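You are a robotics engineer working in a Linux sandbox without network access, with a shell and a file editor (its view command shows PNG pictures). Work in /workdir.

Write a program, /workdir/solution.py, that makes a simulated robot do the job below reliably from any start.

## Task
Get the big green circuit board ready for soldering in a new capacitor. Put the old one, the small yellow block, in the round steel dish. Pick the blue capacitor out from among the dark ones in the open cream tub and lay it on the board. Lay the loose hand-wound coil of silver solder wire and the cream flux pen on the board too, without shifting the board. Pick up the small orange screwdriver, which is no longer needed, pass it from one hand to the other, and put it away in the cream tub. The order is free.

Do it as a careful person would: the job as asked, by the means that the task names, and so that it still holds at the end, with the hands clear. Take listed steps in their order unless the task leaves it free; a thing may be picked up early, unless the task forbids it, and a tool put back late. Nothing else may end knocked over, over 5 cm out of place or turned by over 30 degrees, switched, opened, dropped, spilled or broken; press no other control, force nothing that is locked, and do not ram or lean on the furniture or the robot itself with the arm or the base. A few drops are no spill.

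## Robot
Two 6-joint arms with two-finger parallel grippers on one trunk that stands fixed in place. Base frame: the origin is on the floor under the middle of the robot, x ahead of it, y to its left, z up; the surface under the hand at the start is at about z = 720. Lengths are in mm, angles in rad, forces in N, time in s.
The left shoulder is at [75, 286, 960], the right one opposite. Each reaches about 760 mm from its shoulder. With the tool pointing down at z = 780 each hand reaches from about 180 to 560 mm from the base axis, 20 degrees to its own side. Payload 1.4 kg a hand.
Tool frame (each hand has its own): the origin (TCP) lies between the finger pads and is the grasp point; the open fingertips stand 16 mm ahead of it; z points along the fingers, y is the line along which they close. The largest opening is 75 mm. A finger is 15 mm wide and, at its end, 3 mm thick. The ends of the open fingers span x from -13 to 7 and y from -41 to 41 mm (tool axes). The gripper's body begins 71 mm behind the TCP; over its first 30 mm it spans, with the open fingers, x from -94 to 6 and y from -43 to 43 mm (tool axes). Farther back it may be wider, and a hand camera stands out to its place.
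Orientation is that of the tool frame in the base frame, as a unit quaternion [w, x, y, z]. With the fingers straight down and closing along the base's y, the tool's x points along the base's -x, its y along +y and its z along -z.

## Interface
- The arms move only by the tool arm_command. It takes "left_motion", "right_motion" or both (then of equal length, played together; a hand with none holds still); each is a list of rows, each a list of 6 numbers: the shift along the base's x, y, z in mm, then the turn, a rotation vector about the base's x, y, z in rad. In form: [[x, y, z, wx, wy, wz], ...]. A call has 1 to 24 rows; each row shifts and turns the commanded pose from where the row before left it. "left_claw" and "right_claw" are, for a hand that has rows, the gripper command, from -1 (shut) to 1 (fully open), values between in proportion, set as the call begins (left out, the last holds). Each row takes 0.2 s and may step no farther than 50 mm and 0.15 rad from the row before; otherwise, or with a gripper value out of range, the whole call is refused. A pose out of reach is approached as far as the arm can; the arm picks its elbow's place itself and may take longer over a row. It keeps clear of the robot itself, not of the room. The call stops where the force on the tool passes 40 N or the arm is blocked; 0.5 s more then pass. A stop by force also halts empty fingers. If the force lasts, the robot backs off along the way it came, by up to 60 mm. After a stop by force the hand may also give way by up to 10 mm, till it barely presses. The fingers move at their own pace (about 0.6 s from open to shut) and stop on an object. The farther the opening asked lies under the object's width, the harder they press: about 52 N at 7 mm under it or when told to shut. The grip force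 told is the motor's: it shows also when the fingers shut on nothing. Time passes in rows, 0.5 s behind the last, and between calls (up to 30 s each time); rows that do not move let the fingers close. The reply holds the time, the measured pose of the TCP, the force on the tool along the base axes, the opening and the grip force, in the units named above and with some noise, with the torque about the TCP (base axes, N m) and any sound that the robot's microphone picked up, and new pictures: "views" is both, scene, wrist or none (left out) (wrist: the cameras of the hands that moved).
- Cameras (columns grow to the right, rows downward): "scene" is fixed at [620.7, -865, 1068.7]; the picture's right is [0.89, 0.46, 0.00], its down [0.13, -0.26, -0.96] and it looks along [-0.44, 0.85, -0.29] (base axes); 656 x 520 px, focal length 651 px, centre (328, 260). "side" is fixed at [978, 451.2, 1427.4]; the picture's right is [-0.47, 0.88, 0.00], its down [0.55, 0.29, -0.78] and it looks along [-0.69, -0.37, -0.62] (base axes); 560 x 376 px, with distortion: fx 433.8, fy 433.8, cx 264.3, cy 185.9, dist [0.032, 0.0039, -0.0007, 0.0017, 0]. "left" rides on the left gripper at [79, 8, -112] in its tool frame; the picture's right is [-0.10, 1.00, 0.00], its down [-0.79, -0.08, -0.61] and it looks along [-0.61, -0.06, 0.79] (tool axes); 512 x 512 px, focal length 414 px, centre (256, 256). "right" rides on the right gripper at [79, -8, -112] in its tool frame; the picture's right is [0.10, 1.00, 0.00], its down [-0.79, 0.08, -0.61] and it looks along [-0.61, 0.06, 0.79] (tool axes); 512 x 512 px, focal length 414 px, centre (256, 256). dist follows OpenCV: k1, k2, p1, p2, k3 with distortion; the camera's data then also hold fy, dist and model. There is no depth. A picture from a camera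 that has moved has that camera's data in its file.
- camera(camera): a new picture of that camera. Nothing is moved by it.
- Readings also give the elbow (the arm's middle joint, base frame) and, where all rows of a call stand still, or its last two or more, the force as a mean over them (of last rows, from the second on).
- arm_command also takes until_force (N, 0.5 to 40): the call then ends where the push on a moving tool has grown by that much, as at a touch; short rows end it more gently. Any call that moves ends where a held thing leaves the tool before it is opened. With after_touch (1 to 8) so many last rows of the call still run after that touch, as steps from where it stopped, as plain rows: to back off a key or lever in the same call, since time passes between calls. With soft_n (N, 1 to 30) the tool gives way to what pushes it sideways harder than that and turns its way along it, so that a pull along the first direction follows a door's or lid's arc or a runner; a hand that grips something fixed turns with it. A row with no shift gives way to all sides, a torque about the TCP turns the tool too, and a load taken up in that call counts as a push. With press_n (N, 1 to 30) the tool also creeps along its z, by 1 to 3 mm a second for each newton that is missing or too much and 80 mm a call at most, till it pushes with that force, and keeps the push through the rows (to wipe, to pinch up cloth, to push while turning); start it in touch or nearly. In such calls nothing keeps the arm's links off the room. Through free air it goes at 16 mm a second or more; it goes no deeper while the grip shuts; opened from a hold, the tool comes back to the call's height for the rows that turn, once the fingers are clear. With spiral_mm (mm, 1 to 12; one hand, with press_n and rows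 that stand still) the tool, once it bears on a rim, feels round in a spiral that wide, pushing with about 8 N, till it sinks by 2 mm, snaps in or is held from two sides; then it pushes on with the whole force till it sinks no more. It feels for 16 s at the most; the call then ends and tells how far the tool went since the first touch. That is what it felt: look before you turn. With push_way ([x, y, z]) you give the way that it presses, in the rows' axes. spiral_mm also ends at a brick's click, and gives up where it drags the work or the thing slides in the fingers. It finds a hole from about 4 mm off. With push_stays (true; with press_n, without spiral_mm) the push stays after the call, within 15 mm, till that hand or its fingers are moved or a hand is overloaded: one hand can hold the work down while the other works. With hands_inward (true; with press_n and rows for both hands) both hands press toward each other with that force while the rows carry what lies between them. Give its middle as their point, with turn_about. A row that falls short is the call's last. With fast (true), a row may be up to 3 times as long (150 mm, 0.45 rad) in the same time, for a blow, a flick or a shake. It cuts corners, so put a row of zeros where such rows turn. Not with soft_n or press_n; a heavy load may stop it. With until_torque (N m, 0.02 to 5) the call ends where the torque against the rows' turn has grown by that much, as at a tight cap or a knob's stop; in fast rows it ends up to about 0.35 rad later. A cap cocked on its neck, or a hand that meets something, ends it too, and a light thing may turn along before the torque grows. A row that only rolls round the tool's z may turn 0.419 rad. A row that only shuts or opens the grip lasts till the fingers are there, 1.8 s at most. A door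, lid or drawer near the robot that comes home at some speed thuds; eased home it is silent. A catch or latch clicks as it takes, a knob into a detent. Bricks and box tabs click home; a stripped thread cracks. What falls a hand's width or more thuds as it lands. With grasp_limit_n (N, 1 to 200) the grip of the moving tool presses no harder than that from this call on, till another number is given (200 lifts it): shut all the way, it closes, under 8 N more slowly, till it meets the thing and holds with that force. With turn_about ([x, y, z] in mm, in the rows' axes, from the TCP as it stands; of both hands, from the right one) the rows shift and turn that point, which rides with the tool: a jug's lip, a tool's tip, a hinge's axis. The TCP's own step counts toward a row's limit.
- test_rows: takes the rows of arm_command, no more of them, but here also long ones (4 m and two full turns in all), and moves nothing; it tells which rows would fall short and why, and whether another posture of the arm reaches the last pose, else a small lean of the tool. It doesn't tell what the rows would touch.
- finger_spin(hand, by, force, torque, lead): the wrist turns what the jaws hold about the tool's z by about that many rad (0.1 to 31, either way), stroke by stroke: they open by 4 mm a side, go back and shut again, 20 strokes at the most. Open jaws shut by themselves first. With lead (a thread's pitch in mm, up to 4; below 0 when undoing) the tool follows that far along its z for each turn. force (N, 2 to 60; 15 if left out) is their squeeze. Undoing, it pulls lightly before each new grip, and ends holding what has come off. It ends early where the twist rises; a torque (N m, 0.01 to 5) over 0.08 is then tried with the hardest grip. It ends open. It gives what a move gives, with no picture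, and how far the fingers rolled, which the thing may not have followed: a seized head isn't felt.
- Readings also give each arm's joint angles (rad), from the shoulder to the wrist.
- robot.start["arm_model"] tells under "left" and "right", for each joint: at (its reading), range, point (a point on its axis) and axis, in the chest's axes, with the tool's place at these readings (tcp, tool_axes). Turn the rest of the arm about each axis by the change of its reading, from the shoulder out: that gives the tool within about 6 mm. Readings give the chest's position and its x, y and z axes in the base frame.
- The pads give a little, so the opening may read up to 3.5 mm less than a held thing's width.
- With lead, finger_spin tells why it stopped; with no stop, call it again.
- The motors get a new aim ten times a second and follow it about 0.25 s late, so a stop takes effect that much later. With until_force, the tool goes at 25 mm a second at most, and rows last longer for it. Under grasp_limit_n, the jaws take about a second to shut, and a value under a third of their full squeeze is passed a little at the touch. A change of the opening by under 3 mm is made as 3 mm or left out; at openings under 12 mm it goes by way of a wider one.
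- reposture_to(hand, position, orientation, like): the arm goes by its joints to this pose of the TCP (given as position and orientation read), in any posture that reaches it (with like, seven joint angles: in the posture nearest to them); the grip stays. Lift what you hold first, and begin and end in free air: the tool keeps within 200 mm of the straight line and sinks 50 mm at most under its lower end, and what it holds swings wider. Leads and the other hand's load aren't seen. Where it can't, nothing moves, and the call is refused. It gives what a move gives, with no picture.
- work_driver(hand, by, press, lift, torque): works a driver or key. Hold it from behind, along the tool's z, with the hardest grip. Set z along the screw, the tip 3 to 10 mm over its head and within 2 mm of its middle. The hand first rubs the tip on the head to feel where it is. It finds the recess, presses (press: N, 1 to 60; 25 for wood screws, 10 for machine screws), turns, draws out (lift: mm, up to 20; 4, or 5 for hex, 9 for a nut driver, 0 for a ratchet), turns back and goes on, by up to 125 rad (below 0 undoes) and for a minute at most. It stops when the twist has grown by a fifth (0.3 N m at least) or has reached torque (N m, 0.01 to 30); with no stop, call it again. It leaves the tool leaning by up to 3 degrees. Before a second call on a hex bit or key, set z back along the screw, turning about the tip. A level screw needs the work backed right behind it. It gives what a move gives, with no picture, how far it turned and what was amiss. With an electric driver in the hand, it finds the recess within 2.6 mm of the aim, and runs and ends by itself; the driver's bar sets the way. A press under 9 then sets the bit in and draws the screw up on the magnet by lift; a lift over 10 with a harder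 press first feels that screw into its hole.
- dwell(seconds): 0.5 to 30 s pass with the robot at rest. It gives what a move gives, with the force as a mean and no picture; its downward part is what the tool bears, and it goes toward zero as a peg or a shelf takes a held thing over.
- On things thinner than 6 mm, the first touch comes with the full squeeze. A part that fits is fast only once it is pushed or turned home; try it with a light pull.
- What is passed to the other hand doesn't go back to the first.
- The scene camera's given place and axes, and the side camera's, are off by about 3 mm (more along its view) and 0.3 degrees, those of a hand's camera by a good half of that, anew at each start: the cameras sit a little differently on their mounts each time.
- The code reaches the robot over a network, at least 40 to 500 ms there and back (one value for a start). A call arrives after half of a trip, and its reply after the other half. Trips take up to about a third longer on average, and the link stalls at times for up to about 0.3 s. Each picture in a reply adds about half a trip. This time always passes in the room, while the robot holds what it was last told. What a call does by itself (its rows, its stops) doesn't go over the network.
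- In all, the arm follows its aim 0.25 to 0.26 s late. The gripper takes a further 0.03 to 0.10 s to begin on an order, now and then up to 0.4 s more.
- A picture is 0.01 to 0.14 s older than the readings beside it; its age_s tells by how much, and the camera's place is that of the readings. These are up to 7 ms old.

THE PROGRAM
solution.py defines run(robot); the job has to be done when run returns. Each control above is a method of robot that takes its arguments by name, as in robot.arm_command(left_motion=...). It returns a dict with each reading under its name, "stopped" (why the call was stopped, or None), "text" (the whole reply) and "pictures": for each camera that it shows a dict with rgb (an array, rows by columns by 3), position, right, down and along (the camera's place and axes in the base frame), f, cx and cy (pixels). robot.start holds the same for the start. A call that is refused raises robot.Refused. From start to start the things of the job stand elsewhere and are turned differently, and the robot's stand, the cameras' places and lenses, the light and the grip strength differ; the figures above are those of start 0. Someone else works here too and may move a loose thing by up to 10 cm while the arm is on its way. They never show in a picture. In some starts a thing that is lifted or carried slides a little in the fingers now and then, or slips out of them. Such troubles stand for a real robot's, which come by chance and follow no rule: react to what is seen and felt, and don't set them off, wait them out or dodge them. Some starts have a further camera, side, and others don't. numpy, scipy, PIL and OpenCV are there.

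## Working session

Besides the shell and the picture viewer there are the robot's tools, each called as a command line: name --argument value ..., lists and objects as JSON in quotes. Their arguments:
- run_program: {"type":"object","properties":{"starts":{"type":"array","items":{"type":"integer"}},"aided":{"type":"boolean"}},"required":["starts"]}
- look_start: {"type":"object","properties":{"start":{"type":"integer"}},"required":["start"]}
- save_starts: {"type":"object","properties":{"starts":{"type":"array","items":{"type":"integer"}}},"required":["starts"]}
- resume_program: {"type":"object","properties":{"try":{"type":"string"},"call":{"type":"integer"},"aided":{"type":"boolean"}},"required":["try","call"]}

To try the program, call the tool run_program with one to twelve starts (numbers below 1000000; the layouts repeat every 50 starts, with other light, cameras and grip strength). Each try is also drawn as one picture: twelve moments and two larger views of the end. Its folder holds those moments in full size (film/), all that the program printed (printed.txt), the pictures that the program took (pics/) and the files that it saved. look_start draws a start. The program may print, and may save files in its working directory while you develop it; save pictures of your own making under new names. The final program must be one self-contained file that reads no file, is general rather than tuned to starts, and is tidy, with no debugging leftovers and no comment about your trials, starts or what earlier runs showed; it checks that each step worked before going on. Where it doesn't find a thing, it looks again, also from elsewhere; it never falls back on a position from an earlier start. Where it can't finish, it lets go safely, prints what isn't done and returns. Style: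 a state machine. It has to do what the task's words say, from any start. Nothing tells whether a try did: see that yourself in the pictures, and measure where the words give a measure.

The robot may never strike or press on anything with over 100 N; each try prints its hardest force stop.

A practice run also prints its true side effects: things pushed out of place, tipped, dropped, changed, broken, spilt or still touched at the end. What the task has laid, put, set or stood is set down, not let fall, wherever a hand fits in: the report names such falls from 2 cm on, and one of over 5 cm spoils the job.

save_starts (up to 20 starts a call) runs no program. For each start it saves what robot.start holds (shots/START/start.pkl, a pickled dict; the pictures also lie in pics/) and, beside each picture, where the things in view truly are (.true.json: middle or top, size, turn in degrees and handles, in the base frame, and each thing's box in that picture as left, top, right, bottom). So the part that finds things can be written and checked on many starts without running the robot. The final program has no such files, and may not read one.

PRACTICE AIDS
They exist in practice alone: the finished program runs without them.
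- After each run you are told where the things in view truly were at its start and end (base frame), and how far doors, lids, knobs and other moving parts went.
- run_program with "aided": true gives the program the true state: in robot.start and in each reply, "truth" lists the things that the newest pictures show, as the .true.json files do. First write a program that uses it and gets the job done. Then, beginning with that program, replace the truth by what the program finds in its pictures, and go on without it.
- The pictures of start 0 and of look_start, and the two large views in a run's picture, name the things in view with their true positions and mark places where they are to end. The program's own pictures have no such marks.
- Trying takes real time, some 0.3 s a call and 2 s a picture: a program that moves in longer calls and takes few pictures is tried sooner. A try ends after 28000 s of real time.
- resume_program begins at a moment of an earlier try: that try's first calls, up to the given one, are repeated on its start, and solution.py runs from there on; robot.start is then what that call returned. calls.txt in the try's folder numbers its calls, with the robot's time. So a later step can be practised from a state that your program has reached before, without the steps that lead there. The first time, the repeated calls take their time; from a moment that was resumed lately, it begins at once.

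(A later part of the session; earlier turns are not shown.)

```bash
cd /workdir && cat src/50_job.py
```

```text
# --------------------------------------------------------------------------
# The job, as a state machine
# --------------------------------------------------------------------------

def hand_pose(hand, x, outward, z, heading, pitch):
    """A pose whose y and heading (degrees) count toward the hand's own side."""
    side = 1 if hand == "left" else -1
    return Pose(np.array([x, side * outward, z], float),
                hand_axes(side * heading * DEG, pitch * DEG))


# Pairs of stops from which the hand cameras see the whole bench, the wrists turned many ways.
SURVEY = (((330, 130, 950, -80, 0), (280, 420, 960, 20, 0)),
          ((430, 60, 930, -30, 12), (300, 480, 960, -65, 0)),
          ((280, 250, 960, 0, 0), (430, 400, 930, -10, 5)),
          ((290, 220, 960, 75, 0), (270, 260, 960, 85, 0)),
          ((450, 330, 930, 10, 5), (470, 170, 930, -10, 10)),
          ((480, 400, 880, -30, 20), (400, 20, 930, -55, 18)),
          ((380, 450, 930, -70, 0), (330, 170, 950, -80, 0)))
PARKED = {hand: hand_pose(hand, 280, 500, 940, 0, 0) for hand in HANDS}

HOVER = 45.0            # from how far the hand makes its last approach
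GUARD_FORCE = 20.0
MIN_SIGHTINGS = 60      # of shared spots, for an arm's errors to count as known
MAX_SURVEYS = 3
MAX_SETBACKS = 7


class State(enum.Enum):
    SURVEY = enum.auto()
    CHOOSE = enum.auto()
    FIND = enum.auto()
    AIM = enum.auto()
    GRASP = enum.auto()
    LIFT = enum.auto()
    PASS_OVER = enum.auto()
    CARRY = enum.auto()
    SET_DOWN = enum.auto()
    CHECK = enum.auto()
    RECOVER = enum.auto()
    PUT_BACK = enum.auto()
    REVIEW = enum.auto()
    FINISH = enum.auto()
    DONE = enum.auto()


class Job:
    """Each state is the method of its name and returns the next state."""

    def __init__(self, robot):
        self.body = Body(robot)
        self.bench = Bench()
        self.planner = Planner(self.body.arms, self.bench)
        self.errands = [Errand(OLD_CAPACITOR, DISH), Errand(COIL, BOARD, station=85),
                        Errand(NEW_CAPACITOR, BOARD, station=10), Errand(PEN, BOARD, station=-80),
                        Errand(SCREWDRIVER, TUB, pass_over=True)]
        self.errand = None
        self.plan = None        # the contact that is to be made next
        self.held = None        # the contact by which a hand holds the thing
        self.way_back = None    # the hand that is on its last approach, and where that began
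        self.surveys = 0
        self.setbacks = 0       # outside any errand

    def run(self):
        state = State.SURVEY
        while state is not State.DONE:
            try:
                state = getattr(self, state.name.lower())()
            except (Setback, self.body.robot.Refused) as setback:
                print(f"{self.errand.thing.name if self.errand else 'bench'}: {setback}")
                (self.errand or self).setbacks += 1
                state = State.DONE if state is State.FINISH else State.RECOVER

    # Motions

    def check_move(self):
        if self.held and self.body.opening(self.held.hand) < self.held.hold.width / 3:
            self.bench.poses[self.errand.thing] = (self.body.pose(self.held.hand)
                                                   @ self.held.grip.inverse())
            self.held = None
            raise Setback("it has slipped from the fingers")
        if self.body.reply["stopped"]:
            raise Setback(self.body.reply["stopped"])

    def steer(self, hand, goal, gently=True):
        """One move toward a pose.  Returns the shift that is still lacking."""
        self.body.steer(hand, goal, **(dict(stride=5.0, until_force=GUARD_FORCE) if gently else {}))
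        self.check_move()
        return goal.p - self.body.pose(hand).p

    def settle(self, hand, goal):
        """Go to a pose in free air, from which an approach is to begin."""
        for tolerance in (5, 7, 10):
            if np.linalg.norm(self.steer(hand, goal)) < tolerance:
                self.way_back = hand, goal
                return
        raise Setback("the hand is held back on its way")

    def feel(self, hand, goal, ahead=-UP, to_touch=False):
        """Approach a pose in steps, unless something is in the way, and `to_touch` go on a
        little beyond it till something is.  Returns the way that is left."""
        for left in (26, 11) + ((-6, -11, -16) if to_touch else (0,)):
            short = self.steer(hand, goal.shifted(-left * ahead)) @ ahead
            if short > (8 if left > 0 else 3.5):
                break
        return left + short

    def rise(self, hand):
        """Go straight up to where the hand is free, in short steps while among things."""
        start = self.body.pose(hand)
        for step in (14, 22, 36, 60, 60):
            height = self.body.pose(hand).p[2]
            if height < TRAVEL_Z - 8:
                self.steer(hand, start.at_height(min(height + step, TRAVEL_Z)), gently=False)

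    def travel(self, goals):
        self.way_back = None
        for hand in goals:
            self.rise(hand)
        goals = {hand: goal for hand, goal in goals.items()
                 if self.body.rows_for(way(self.body.pose(hand), goal), 20) > 1}
        if goals:
            self.body.swing(goals)
            self.check_move()

    def reach(self, hand, goal):
        """Take one hand to a pose, with the other out of its way."""
        self.travel({other(hand): PARKED[other(hand)]})
        self.travel({hand: goal})

    def close_on(self, contact):
        """Shut the fingers.  Tells whether they stopped on something of about the right width."""
        self.body.set_opening(contact.hand, 0)
        return contact.hold.width / 2 < self.body.opening(contact.hand) < contact.hold.width + 12

    def let_go(self):
        held, self.held, self.way_back = self.held, None, None
        self.bench.poses[self.errand.thing] = self.body.pose(held.hand) @ held.grip.inverse()
        self.body.set_opening(held.hand, self.body.opening(held.hand) + RELEASE_PLAY)

    # Looking

    def views_of_bench(self):
        """Pictures of the whole bench; the hands swap their stops from one time to the next."""
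        hands, views = HANDS[::-1] if self.surveys % 2 else HANDS, []
        self.surveys += 1
        for stops in SURVEY:
            self.travel({hand: hand_pose(hand, *stop) for hand, stop in zip(hands, stops)})
            views += self.body.look(*HANDS)
        return views

    def views_of_place(self, point):
        """Pictures from three sides of a place, taken as they are asked for."""
        hand = self.held.hand if self.held else "left" if point[1] > 0 else "right"
        if not self.held:
            self.rise(hand)
            self.body.set_opening(hand, FULL_OPENING)
        for lookout in self.planner.lookouts(hand, point):
            self.reach(hand, lookout)
            yield from self.body.look(hand)

    def locate(self, shape):
        """Look for a thing around where it last was, and then over the whole bench."""
        bench = self.bench
        near = list(self.views_of_place(bench.poses[shape].p)) if shape in bench.poses else []
        if not (near and bench.search(shape, near)):
            self.travel(PARKED)
            if not bench.search(shape, near + self.views_of_bench()):
                raise Setback(f"the {shape.name} is not in sight")

    def seen_in_place(self, errand, views=()):
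        """Tells whether these or further pictures show the thing where it belongs."""
        views = itertools.chain(views, self.views_of_place(self.bench.poses[errand.thing].p))
        return (any(self.bench.confirm(errand.thing, [view]) for view in views)
                and self.bench.bears(errand.goal, errand.thing))

    # States

    def survey(self):
        body, bench = self.body, self.bench
        views = bench.first_views or [body.view_of(*item) for item in body.reply["pictures"].items()]
        bench.first_views = views
        views += self.views_of_bench()
        sightings = calibrate(list(body.arms.values()), views)
        all_found = bench.take_stock()
        settled = all_found and min(sightings) >= MIN_SIGHTINGS
        return State.CHOOSE if settled or self.surveys >= MAX_SURVEYS else State.SURVEY

    def choose(self):
        self.errand = next((errand for errand in self.errands
                            if not errand.done and errand.setbacks < MAX_SETBACKS), None)
        if self.errand is None:
            return State.REVIEW
        known = {self.errand.thing, self.errand.goal} <= self.bench.poses.keys()
        return State.AIM if known and not self.errand.setbacks else State.FIND

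    def find(self):
        errand = self.errand
        if errand.goal not in self.bench.poses or errand.laid:
            self.locate(errand.goal)
        self.locate(errand.thing)
        errand.done = errand.laid and self.bench.bears(errand.goal, errand.thing)
        return State.CHOOSE if errand.done else State.AIM

    def aim(self):
        thing = self.errand.thing
        self.plan = plan = self.planner.grasp(self.errand)
        self.reach(plan.hand, plan.tool.at_height(TRAVEL_Z))
        self.body.set_opening(plan.hand, plan.opening)
        self.settle(plan.hand, plan.tool.shifted(HOVER * UP))
        expected, self.plan = self.bench.poses[thing], None
        if not self.bench.confirm(thing, self.body.look(plan.hand)):
            raise Setback("it is no longer where it was")
        change = self.bench.poses[thing] @ expected.inverse()
        if self.body.rows_for(way(plan.tool, change @ plan.tool), 12) > 1:
            raise Setback("it has shifted")
        self.plan = plan._replace(thing=change @ plan.thing, tool=change @ plan.tool)
        return State.GRASP

    def grasp(self):
        plan = self.plan
        to_touch = self.errand.thing not in BLOCKS and self.bench.support(plan.thing.p) is None
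        left = self.feel(plan.hand, plan.tool, to_touch=to_touch)
        if left > 8:
            raise Setback("the fingers met something above it")
        if not self.close_on(plan):
            raise Setback("the fingers did not close on it")
        reached = self.body.pose(plan.hand)
        grip = Pose(plan.thing.local(reached.p - to_touch * left * UP), plan.grip.R)
        grip = grip.shifted(-grip.R[:, 1] * (grip.R[:, 1] @ grip.p))
        self.held = plan._replace(thing=reached @ grip.inverse(), tool=reached)
        self.plan = self.way_back = None
        self.errand.laid = False
        return State.LIFT

    def lift(self):
        self.rise(self.held.hand)
        return State.PASS_OVER if self.held.passing else State.CARRY

    def pass_over(self):
        body, giver = self.body, self.held.hand
        offer, taking = self.planner.meeting(self.errand, self.held)
        self.reach(giver, offer)
        self.settle(giver, offer)
        body.look(giver)
        change = body.pose(giver) @ offer.inverse()
        self.plan = taking = taking._replace(thing=change @ taking.thing, tool=change @ taking.tool)
        ahead = taking.tool.R[:, 2]
        body.set_opening(taking.hand, taking.opening)
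        self.travel({taking.hand: taking.tool.shifted(-2 * HOVER * ahead)})
        self.settle(taking.hand, taking.tool.shifted(-1.5 * HOVER * ahead))
        if self.feel(taking.hand, taking.tool, ahead) > 6 or not self.close_on(taking):
            raise Setback("the other hand did not get hold of it")
        self.check_move()
        self.held, self.plan, self.way_back = taking, None, None
        body.set_opening(giver, TAKING_OPENING)
        self.steer(giver, offer.shifted(-2 * HOVER * offer.R[:, 2]), gently=False)
        self.errand.taker = taking.hand
        return State.CARRY

    def carry(self):
        goal = self.errand.goal
        self.plan = self.planner.set_down(self.errand, self.held)
        self.reach(self.plan.hand, self.plan.tool.at_height(TRAVEL_Z))
        if not self.bench.stands(goal, self.body.look(self.plan.hand, *self.body.fixed_cameras)):
            self.locate(goal)
            self.plan = self.planner.set_down(self.errand, self.held)
            self.reach(self.plan.hand, self.plan.tool.at_height(TRAVEL_Z))
        return State.SET_DOWN

    def set_down(self):
        plan = self.plan
        self.settle(plan.hand, plan.tool.at_height(TRAVEL_Z - 24))
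        if self.feel(plan.hand, plan.tool) > 15:
            raise Setback("the hand met something above its place")
        self.let_go()
        self.errand.laid = True
        return State.CHECK

    def check(self):
        hand, self.plan = self.plan.hand, None
        self.rise(hand)
        self.body.set_opening(hand, FULL_OPENING)
        if not self.seen_in_place(self.errand, self.body.look(hand)):
            raise Setback("it is not seen where it was laid")
        self.errand.done = True
        return State.CHOOSE

    def recover(self):
        """Get clear of the step that failed and decide where to go on."""
        plan, way_back, self.plan, self.way_back = self.plan, self.way_back, None, None
        if plan:
            self.planner.shunned.append(plan.tool)
        if way_back:
            hand, pose = way_back
            if plan and not (self.held and self.held.hand == hand):
                self.body.set_opening(hand, plan.opening)
            self.body.steer(hand, pose)
        if self.held:
            return State.LIFT if self.errand.setbacks < MAX_SETBACKS else State.PUT_BACK
        if self.setbacks >= MAX_SETBACKS:
            return State.FINISH
        return State.CHOOSE if self.bench.poses else State.SURVEY

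    def put_back(self):
        """Lay down a thing that cannot be brought to its place: on bare table, else right below."""
        hand = self.held.hand
        rest = self.body.pose(hand).at_height(self.bench.level + FINGERTIP)
        if self.errand.setbacks < MAX_SETBACKS + 2:
            self.plan = self.planner.set_down(Errand(self.errand.thing, None), self.held)
            rest = self.plan.tool
            self.reach(hand, rest.at_height(TRAVEL_Z))
        self.body.steer(hand, rest, stride=5.0, until_force=GUARD_FORCE / 2)
        self.let_go()
        return State.CHOOSE

    def review(self):
        """Look once more at everything that counts as done."""
        for errand in self.errands:
            if errand.done and not self.seen_in_place(errand):
                self.errand, errand.done = errand, False
                raise Setback("it is no longer seen in its place")
        return State.FINISH

    def finish(self):
        for errand in self.errands:
            if not errand.done:
                print(f"Not done: the {errand.thing.name} is not at the {errand.goal.name}.")
        self.travel(PARKED)
        return State.DONE


def run(robot):
    Job(robot).run()
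```

```bash
cd /workdir && cat src/25_see.py src/30_body.py src/35_bench.py
```

```text
# --------------------------------------------------------------------------
# The things, and finding them in pictures
# --------------------------------------------------------------------------

ROUND = np.linspace(0, 2 * np.pi, 24, endpoint=False) + np.pi / 24


def block(size):
    return box_corners(*[(-length / 2, length / 2) for length in size])


def rod(*sections):
    """Points round the x axis, from (x, radius) pairs."""
    return np.array([(x, radius * np.cos(a), radius * np.sin(a))
                     for x, radius in sections for a in ROUND[::2]])


def loop(z, radius, straight=0.0):
    """Points of a level circle, or of a square with round corners."""
    ring = np.column_stack([np.cos(ROUND), np.sin(ROUND)])
    return np.column_stack([radius * ring + straight * np.sign(ring), np.full(len(ring), z)])


class Part(NamedTuple):
    """A convex part of one colour, and at how many points its outline is probed."""
    colour: str
    corners: np.ndarray
    probes: int = 48


class Hold(NamedTuple):
    """A way to grip a thing: where along it, with the hand turned how, over what width."""
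    along: float
    heading: float
    width: float


def holds(along, *widths):
    """Holds from evenly spaced sides, given the widths over half a turn."""
    return tuple(Hold(along, k * np.pi / len(widths), width) for k, width in enumerate(widths * 2))


@dataclass(frozen=True, eq=False)
class Shape:
    """A thing in its own frame."""
    name: str
    parts: tuple
    height: float       # of its origin over what it rests on
    symmetry: float     # the turn after which it looks the same; 0 if it is round
    holds: tuple = ()
    slack: float = 2.0  # how far its outline may lie from the model's
    hole: float = 0.0   # radius of a middle that one sees through

    @property
    def points(self):
        return np.vstack([part.corners for part in self.parts])

    @property
    def radius(self):
        return np.linalg.norm(self.points[:, :2], axis=1).max()

    def turned_like(self, pose, model):
        """Of the poses in which the thing looks the same, the one nearest to the model."""
        angle = model.yaw - pose.yaw
        if self.symmetry:
            angle = self.symmetry * round(angle / self.symmetry)
        return Pose(pose.p, pose.R @ turn(angle * UP))


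OLD_CAPACITOR = Shape("yellow capacitor", (Part("yellow", block((30, 20, 14))),),
                      height=7, symmetry=np.pi, holds=holds(0, 20, 30))
NEW_CAPACITOR = Shape("blue capacitor", (Part("blue", block((44, 36, 18))),),
                      height=9, symmetry=np.pi, holds=holds(0, 36, 44))
COIL = Shape("coil of solder", (Part("pale", loop(0, 23)),),
             height=6, symmetry=0, holds=holds(0, *[47] * 12), slack=3.5, hole=13)
PEN = Shape("flux pen", (Part("cream", rod((-57.5, 10.5), (-20, 9))),
                         Part("pale", rod((-20, 6.5), (57.5, 5.5)))),
            height=8, symmetry=2 * np.pi, holds=holds(-38, 19) + holds(-2, 13) + holds(34, 12))
SCREWDRIVER = Shape("screwdriver",
                    (Part("orange", rod((-65.5, 4.5), (-62, 6.3), (-8, 6.3), (9, 4.5))),
                     Part("pale", rod((9, 1.5), (65.5, 1.2)), probes=18)),
                    height=6.3, symmetry=2 * np.pi, holds=holds(-50, 12) + holds(-14, 12))
DISH = Shape("steel dish", (Part("pale", loop(0, 44.5)),), height=38, symmetry=0, slack=2.5)
TUB = Shape("tub", (Part("pale", np.vstack([loop(0, 31, 59), loop(-5, 31, 59), loop(-69, 20, 57)])),),
            height=69.5, symmetry=np.pi / 2, slack=3.0)
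BOARD = Shape("circuit board", (Part("green", block((177, 348, 0))),),
              height=24.5, symmetry=np.pi, slack=3.0)

BLOCKS = (OLD_CAPACITOR, NEW_CAPACITOR)
RODS = (PEN, SCREWDRIVER)
GOALS = (BOARD, TUB, DISH)


class Sighting(NamedTuple):
    pose: Pose
    agreement: float    # the share of the outline in sight that the pictures bear out
    amount: float       # how many outlines' worth they bear out


def freedom(shift, rise, tilt, spin):
    """Likely motions of a thing, as columns of shift and turn."""
    return np.diag([shift, shift, rise, tilt, tilt, spin]).astype(float)


def outline(view, corners, count):
    """Points along the outline of a convex part, their pixels and the outward normals."""
    pixels = view.project(corners)
    ring = cv2.convexHull(pixels.astype(np.float32), returnPoints=False)[:, 0]
    ring = np.r_[ring, ring[0]]
    sides = np.diff(pixels[ring], axis=0)
    run = np.r_[0, np.cumsum(np.linalg.norm(np.diff(corners[ring], axis=0), axis=1))]
    stations = (np.arange(count) + 0.5) / count * run[-1]
    points = np.column_stack([np.interp(stations, run, c) for c in corners[ring].T])
    side = sides[np.searchsorted(run, stations).clip(1, len(sides)) - 1] + 1e-9
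    return points, view.project(points), unit(np.column_stack([side[:, 1], -side[:, 0]]))


def edges(view, part, pose, reach):
    """Looks across a part's outline for where its colour ends.  For each outline point in
    sight: the point, the normal, how far out the edge is (px; NaN if none) and px per mm."""
    points, pixels, normals = outline(view, pose.place(part.corners), part.probes)
    scale = view.focal[0] / np.maximum(view.pose.local(points)[:, 2], 30)
    half, window = 12, 6 if reach < 5 else 4
    stride = np.maximum(reach * scale, 4) / half
    ticks = np.arange(-half - window, half + window) + 0.5
    probes = (pixels[:, None] + (stride[:, None] * ticks + 0.7)[..., None] * normals[:, None])
    probes = probes.astype(np.float32)

    def windows(image, how):
        sums = np.pad(cv2.remap(image, probes, None, how), ((0, 0), (1, 0))).cumsum(1, float)
        means = (sums[:, window:] - sums[:, :-window]) / window
        return means[:, :-window], means[:, window:]

    inside, outside = windows(view.colour(part.colour), cv2.INTER_LINEAR)
    clear = np.minimum(*windows(view.free, cv2.INTER_NEAREST)) > 0.99
    contrast = (inside - outside) * clear
    places = np.arange(-half, half + 1)
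    best = np.argmax(contrast * (1 - 0.3 * np.abs(places) / half), axis=1)
    offsets = np.where(contrast[np.arange(len(best)), best] > 0.3, places[best] * stride, np.nan)
    seen = clear[:, half]
    return points[seen], normals[seen], offsets[seen], scale[seen]


def fit(shape, views, guess, motions):
    """Move a guessed pose till the thing's outline lies on the edges in the pictures."""
    views = [view for view in views if view.shows(guess.place(shape.points)).any()]
    top = shape.points[:, 2].max()
    amounts = np.zeros(motions.shape[1])
    pose = guess

    def trust(points):
        """Low edges count less, since they often lie in shadow."""
        return np.interp(pose.local(points)[:, 2], (-shape.height, top), (0.2, 1))

    for reach in (12, 12, 8, 5, 4, 3):
        normal, pull = np.eye(len(amounts)), -amounts
        for view, part in itertools.product(views, shape.parts):
            points, normals, offsets, scale = edges(view, part, pose, reach)
            ways = motions[:3].T[:, None] + np.cross(motions[3:].T[:, None], points - pose.p)
            slopes = np.sum((view.project(points + 0.01 * ways) - view.project(points))
                            * normals, axis=2) / 0.01
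            doubt = 1 + (2.5 * offsets / np.maximum(reach * scale, 4)) ** 2
            weight = np.nan_to_num(0.2 * trust(points) / doubt)
            normal = normal + (slopes * weight) @ slopes.T
            pull = pull + slopes @ (weight * np.nan_to_num(offsets))
        amounts = amounts + np.linalg.solve(normal, pull)
        pose = Pose(guess.p + motions[:3] @ amounts, turn(motions[3:] @ amounts) @ guess.R)

    agreeing = in_sight = count = 0.0
    for view, part in itertools.product(views, shape.parts):
        points, _, offsets, scale = edges(view, part, pose, 2 * shape.slack)
        close = np.abs(offsets) <= np.maximum(shape.slack * scale, 1.5)
        agreeing += trust(points) @ (close * scale)
        in_sight += trust(points) @ scale
        count += close.sum()
    return Sighting(pose, agreeing / max(in_sight, 1e-6),
                    count / sum(part.probes for part in shape.parts))


def footprints(shape, yaw, step):
    """For each part a kernel that answers to its colour inside it and to none around it."""
    rim = 6 + shape.radius / 12
    middle = int((shape.radius + rim + 4) / step) + 1
    masks = []
    for part in shape.parts:
        cells = (part.corners @ turn(yaw * UP).T)[:, 1::-1] / step + middle
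        masks.append(np.zeros((2 * middle + 1,) * 2, np.uint8))
        cv2.fillConvexPoly(masks[-1], cv2.convexHull(np.round(cells * 8).astype(np.int32)), 1,
                           shift=3)
    gaps = np.array([ndimage.distance_transform_edt(1 - mask) * step for mask in masks])
    hole = np.hypot(*(np.indices(masks[0].shape) - middle)) * step < shape.hole
    kernels = []
    for mask, gap in zip(masks, gaps):
        inside = (mask > 0) & ~hole
        around = [(gap <= gaps.min(axis=0)) & (gap > 3) & (gap < 3 + rim)] + [hole] * hole.any().item()
        kernel = inside / inside.sum() - np.mean([area / area.sum() for area in around], axis=0)
        kernels.append(kernel.astype(np.float32))
    return kernels


def guesses(shape, views, area, surface, count=5):
    """Likely poses, with their scores, of a thing in an area (x from, to; y from, to).
    `surface` is a function that gives the height of what it would lie on."""
    patch = Patch(*area, 0, 2.0 if shape.radius < 80 else 4.0)
    grid = patch.points()
    grid[..., 2] = surface(grid) + shape.height
    maps = np.zeros((len(shape.parts),) + grid.shape[:2], np.float32)
    total = np.full(grid.shape[:2], 0.02, np.float32)
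    for view in views:
        pixels = view.project(grid).astype(np.float32)
        line = view.pose.p - grid
        sharpness = view.focal[0] * np.maximum(line[..., 2], 0) / np.sum(line ** 2, axis=-1)
        weight = cv2.remap(view.free, pixels, None, cv2.INTER_NEAREST) * sharpness
        total += weight
        for layer, part in zip(maps, shape.parts):
            layer += weight * cv2.remap(view.colour(part.colour), pixels, None, cv2.INTER_LINEAR)
    yaws = np.arange(0, shape.symmetry or 0.01, min(0.4, 6 * patch.step / shape.radius))
    scores = np.array([np.mean([cv2.filter2D(layer / total, -1, kernel) for layer, kernel
                                in zip(maps, footprints(shape, yaw, patch.step))], axis=0)
                       for yaw in yaws])
    best = scores.max(axis=0)
    peaks = np.argwhere((best == ndimage.maximum_filter(best, 15)) & (best > 0.08))
    peaks = sorted(map(tuple, peaks), key=lambda cell: -best[cell])[:count]
    return [(flat_pose(*grid[cell], yaws[scores[:, cell[0], cell[1]].argmax()]), best[cell])
            for cell in peaks]


# --------------------------------------------------------------------------
# Moving the robot, in true poses
# --------------------------------------------------------------------------

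class Setback(Exception):
    """A step has not worked; the message says what was seen or felt."""


def way(start, end):
    """The shift and the turn from one pose to another."""
    return np.r_[end.p - start.p, turn_vector(end.R @ start.R.T)]


def moved(pose, step):
    return Pose(pose.p + step[:3], turn(step[3:]) @ pose.R)


class Body:
    """Commands the arms and keeps their latest readings."""

    MAX_ROWS = 24
    ROW_TURN = 0.13

    def __init__(self, robot):
        self.robot = robot
        self.reply = robot.start
        self.arms = {hand: Arm(hand, robot.start) for hand in HANDS}
        self.command = {hand: self.arms[hand].reading(self.reply)[1] for hand in HANDS}
        self.fixed_cameras = [camera for camera in robot.start["pictures"] if camera not in HANDS]
        self.camera_errors = {}

    def pose(self, hand):
        joints, read = self.arms[hand].reading(self.reply)
        return self.arms[hand].correction(joints) @ read

    def opening(self, hand):
        return self.reply[f"{hand}_gripper_width"]

    def view_of(self, camera, picture):
        view = View(picture, self.arms.get(camera), self.reply)
        if camera in self.fixed_cameras:
            view.play = self.camera_errors.setdefault(camera, view.play)
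            view.update()
        for hand in HANDS:
            if hand != camera:
                view.hide(self.pose(hand), self.opening(hand))
        return view

    def look(self, *cameras):
        return [self.view_of(camera, self.robot.camera(camera=camera)["pictures"][camera])
                for camera in cameras]

    def rows_for(self, steps, stride):
        steps = np.reshape(steps, (-1, 2, 3))
        return int(np.max(np.linalg.norm(steps, axis=2) / [stride, self.ROW_TURN])) + 1

    def follow(self, paths, stride, **options):
        """Lead the commanded poses through waypoints, till something stops them."""
        rows = []
        for poses in zip(*paths.values()):
            steps = np.array([way(self.command[hand], pose) for hand, pose in zip(paths, poses)])
            count = self.rows_for(steps, stride)
            rows += [steps / count] * count
            self.command.update(zip(paths, poses))
        for part in np.array_split(rows, -(-len(rows) // self.MAX_ROWS)):
            motions = {f"{hand}_motion": part[:, k].tolist() for k, hand in enumerate(paths)}
            self.reply = self.robot.arm_command(**motions, **options)
            if self.reply["stopped"]:
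                break
        for hand in paths:
            read = self.arms[hand].reading(self.reply)[1]
            if self.hindered() or self.rows_for(way(read, self.command[hand]), 30) > 1:
                self.command[hand] = read

    def hindered(self):
        return self.reply["stopped"] or "out of reach" in self.reply["text"]

    def swing(self, goals, stride=32.0):
        """Take hands to poses by turning their joints evenly, at evenly changing height."""
        ends = {hand: np.array([self.arms[hand].reading(self.reply)[0],
                                self.arms[hand].solve([goal])[0][0]])
                for hand, goal in goals.items()}
        count = 3 + int(max(np.abs(end - start).max() for start, end in ends.values()) / 0.16)
        shares = np.linspace(0, 1, count + 1)[1:]
        shares -= 0.07 * np.sin(2 * np.pi * shares)
        blend = np.column_stack([1 - shares, shares])
        paths = {}
        for hand, joints in ends.items():
            places, axes = self.arms[hand].chain(blend @ joints)[:2]
            places[:, 2] = blend @ self.arms[hand].chain(joints)[0][:, 2]
            rear = np.min(axes[:, 0] @ hand_points(self.opening(hand)).T, axis=1)
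            places[:, 0] = np.maximum(places[:, 0], TRUNK_FRONT + 10 - rear)
            paths[hand] = list(map(Pose, places, axes))
        self.follow(paths, stride)

    def steer(self, hand, goal, stride=12.0, **options):
        """Move a hand to a pose in a straight line.  The command first takes up the joints'
        friction, and a part of what the hand ends up missing is made good in the next moves."""
        joints, read = self.arms[hand].reading(self.reply)
        step = way(self.pose(hand), goal)
        trail = self.arms[hand].trail(joints, step)
        self.follow({hand: [moved(read, trail), moved(read, trail + step)]}, stride, **options)
        if not self.hindered():
            self.command[hand] = moved(self.command[hand], 0.3 * way(goal, self.pose(hand)))

    def set_opening(self, hand, opening):
        claw = float(np.clip(2 * opening / FULL_OPENING - 1, -1, 1))
        self.follow({hand: [self.command[hand]] * 2}, 1.0, **{f"{hand}_claw": claw})


# --------------------------------------------------------------------------
# The bench: where things are and how much room they leave
# --------------------------------------------------------------------------

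def corner_gap(beyond):
    """Signed distances from a square corner, given the distances beyond its faces."""
    return np.linalg.norm(np.maximum(beyond, 0), axis=-1) + np.minimum(beyond.max(axis=-1), 0)


def box_gap(points, half):
    """Signed distances from a box that is centred on the origin."""
    return corner_gap(np.abs(points) - half)


def area_around(point, reach):
    return np.repeat(point[:2], 2) + reach * np.array([-1, 1, -1, 1])


class Wall(NamedTuple):
    """The wall of a vessel, in the frame of its rim: a square with round corners."""
    straight: float
    rim_radius: float
    floor_radius: float
    depth: float
    thickness: float

    def beyond(self, points):
        radius = np.interp(points[..., 2], (-self.depth, 0), (self.floor_radius, self.rim_radius))
        return box_gap(points[..., :2], self.straight) - radius

    def gap(self, points, within):
        """Signed distances from the wall for points that come down within it or outside it."""
        across = -self.beyond(points) if within else self.beyond(points * [1, 1, 0])
        return corner_gap(np.stack([across - self.thickness / 2, points[..., 2]], axis=-1))

    def mouth(self):
        return loop(0, self.rim_radius - self.thickness, self.straight)

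    def hull(self):
        return np.vstack([loop(0, self.rim_radius + self.thickness, self.straight),
                          loop(-self.depth, self.floor_radius + self.thickness, self.straight)])


WALLS = {TUB: Wall(57, 29, 18.5, 66.5, 5), DISH: Wall(0, 43, 37, 34, 3)}
SOLDER_JOINTS = 3.0     # how far they stand out from the board's face
WORK_AREA = (130, 720, -680, 680)
BOARD_HALF = BOARD.points.max(axis=0)[:2]
TUB_FLOOR = Patch(-80, 81, -80, 81, -56, 2.0)


class Bench:
    def __init__(self):
        self.poses = {}
        self.level = TABLE_Z
        self.clutter = np.zeros(TUB_FLOOR.points().shape[:2])
        self.first_views = []   # of the bench before anything was moved
        self.first_poses = {}

    def inset(self, goal, points):
        """How far points lie inside the outline of the board or of a vessel."""
        local = self.poses[goal].local(points) * [1, 1, 0]
        return -(WALLS[goal].beyond(local) if goal in WALLS else box_gap(local[..., :2], BOARD_HALF))

    def floor(self, goal):
        """The frame of the face on which the board, a vessel or (None) the table bears things."""
        if goal is None:
            return flat_pose(0, 0, self.level)
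        pose = self.poses[goal]
        return Pose(pose.place((-WALLS[goal].depth if goal in WALLS else SOLDER_JOINTS) * UP), pose.R)

    def support(self, point):
        """The board or vessel under a point, if any."""
        return next((goal for goal in GOALS if goal in self.poses and self.inset(goal, point) > 0),
                    None)

    def bears(self, goal, thing):
        pose = self.poses[thing]
        return self.support(pose.p) is goal and self.inset(goal, pose.place(thing.points)).min() > -15

    def ground(self, points):
        """The height of the face under each point."""
        heights = np.full(points.shape[:-1], self.level)
        for goal in self.poses.keys() & GOALS:
            floor = self.floor(goal)
            plane = points[..., 2] - floor.local(points)[..., 2] / floor.R[2, 2]
            heights = np.where(self.inset(goal, points) > 0, plane, heights)
        return heights

    def room(self, points, thing, support):
        """The distance from each point to whatever is in the way of a thing on its support."""
        gaps = [np.full(points.shape[:-1], np.inf)]
        for shape in self.poses.keys() - {thing} - ({support} & {BOARD}):
            local = self.poses[shape].local(points)
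            if shape in WALLS:
                gaps.append(WALLS[shape].gap(local, shape is support))
            elif shape is BOARD:
                gaps.append(box_gap(local + 25 * UP, np.r_[BOARD_HALF, 25]))
            else:
                gaps.append(box_gap(local, np.maximum(shape.points.max(axis=0), shape.height)))
        return np.min(gaps, axis=0)

    def map_clutter(self, views):
        """Note where the tub's floor is covered, from 0 (bare) to 1."""
        tub, grid = self.poses[TUB], TUB_FLOOR.points()
        points = tub.place(grid)
        seen = np.full(grid.shape[:2], 0.05)
        covered = 0.3 * seen
        for view in views:
            eye = tub.local(view.pose.p)
            at_rim = grid + (eye - grid) * TUB_FLOOR.z / (TUB_FLOOR.z - eye[2])
            visible = view.shows(points) & (WALLS[TUB].beyond(at_rim) < -6)
            if visible.mean() > 0.3:
                shade = ndimage.grey_opening(view.sample(view.rgb[..., 1], points), 5)
                dark = ramp(shade / (1 + np.percentile(shade[visible], 70)), 0.75, 0.5)
                weight = visible * view.focal[0] / np.linalg.norm(eye)
                seen += weight
                covered += weight * np.maximum(dark, view.sample(view.colour("blue"), points))
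        self.clutter = ndimage.gaussian_filter((covered / seen) ** 2, 2.5)

    def clutter_under(self, points):
        cells = (self.poses[TUB].local(points)[..., :2] - TUB_FLOOR.x0) / TUB_FLOOR.step
        return ndimage.map_coordinates(self.clutter, np.moveaxis(cells, -1, 0), order=1,
                                       mode="nearest")

    def resting(self, shape, pose):
        """The pose with the tilt of the board or the dish, if the thing lies there."""
        support = None if shape in GOALS else self.support(pose.p)
        if support is None:
            return pose
        face = self.poses[support]
        return Pose(pose.p, face.R @ turn((pose.yaw - face.yaw) * UP))

    def screened(self, views, shape, support):
        """The views as far as the vessels' walls let them show a thing on that support."""
        views = [copy.copy(view) for view in views]
        for view, vessel in itertools.product(views, WALLS.keys() & self.poses.keys() - {shape}):
            wall, pose = WALLS[vessel], self.poses[vessel]
            if vessel is support:
                view.free = view.free & view.cover(pose.place(wall.mouth()), 0)
            elif support not in WALLS:
                view.free = view.free & ~view.cover(pose.place(wall.hull()), 2)
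        return views

    def sight(self, shape, views, guess, motions):
        support = None if shape in GOALS else self.support(guess.p)
        return fit(shape, self.screened(views, shape, support), self.resting(shape, guess), motions)

    def stands(self, goal, views):
        """Tells whether the pictures agree that the board or a vessel has kept its place."""
        sighting = self.sight(goal, views, self.poses[goal], freedom(6, 1, 0, 0.05))
        return sighting.agreement > 0.3 and np.linalg.norm(sighting.pose.p - self.poses[goal].p) < 10

    def confirm(self, shape, views):
        """Tells whether the pictures show a thing near where it is believed, and notes where."""
        pose = self.poses[shape]
        others = guesses(shape, self.screened(views, shape, self.support(pose.p)),
                         area_around(pose.p, shape.radius + 40),
                         lambda _: pose.p[2] - shape.height, count=1)
        sighting = max((self.sight(shape, views, guess, freedom(6, 1, 0, 0.15))
                        for guess in [pose] + [guess for guess, _ in others]),
                       key=lambda sighting: sighting.agreement * sighting.amount)
        seen = sighting.agreement > 0.4 and sighting.amount > 0.25
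        if seen:
            self.poses[shape] = shape.turned_like(sighting.pose, pose)
        return seen

    def candidates(self, shape, views):
        if shape in GOALS:
            yield from guesses(shape, views, WORK_AREA, lambda _: self.level)
            return
        yield from guesses(shape, self.screened(views, shape, None), WORK_AREA, self.ground)
        for vessel, heap in ((DISH, 0), (TUB, 0), (TUB, 20)):
            if vessel in self.poses:
                middle = self.floor(vessel).p
                yield from guesses(shape, self.screened(views, shape, vessel),
                                   area_around(middle, vessel.radius),
                                   lambda _: middle[2] + heap, count=1)

    def is_look_alike(self, shape, sighting):
        """Tells whether the same was already there while the thing itself lay elsewhere."""
        if (shape not in self.first_poses
                or np.linalg.norm(sighting.pose.p - self.first_poses[shape].p) < shape.radius):
            return False
        before = self.sight(shape, self.first_views, sighting.pose, freedom(4, 4, 0, 0.1))
        return before.agreement > 0.75 * sighting.agreement and before.amount > 0.8

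    def search(self, shape, views):
        """Tells whether the pictures show a thing anywhere, and notes where."""
        found = []
        for guess, score in self.candidates(shape, views):
            rise = 15 if shape not in GOALS and self.support(guess.p) is TUB else 4
            motions = freedom(20, rise, 0.1 * (shape in (BOARD, DISH)), 0.5)
            sighting = self.sight(shape, views, guess, motions)
            if sighting.agreement > 0.4 and sighting.amount > 0.6:
                found.append((score * sighting.agreement, sighting, motions))
        for _, sighting, motions in sorted(found, key=lambda entry: -entry[0]):
            if not self.is_look_alike(shape, sighting):
                self.poses[shape] = self.sight(shape, views, sighting.pose, motions).pose
                return True
        return False

    def take_stock(self):
        """Find everything in the first pictures.  Tells whether nothing is missing."""
        self.poses, self.first_poses = {}, {}
        found = [self.search(shape, self.first_views) for shape in GOALS + BLOCKS + RODS + (COIL,)]
        self.first_poses = dict(self.poses)
        self.level = np.median([pose.p[2] - shape.height for shape, pose in self.poses.items()
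                                if shape in (TUB, BOARD, OLD_CAPACITOR) + RODS] or [TABLE_Z])
        if TUB in self.poses:
            self.map_clutter(self.first_views)
        return all(found)
```

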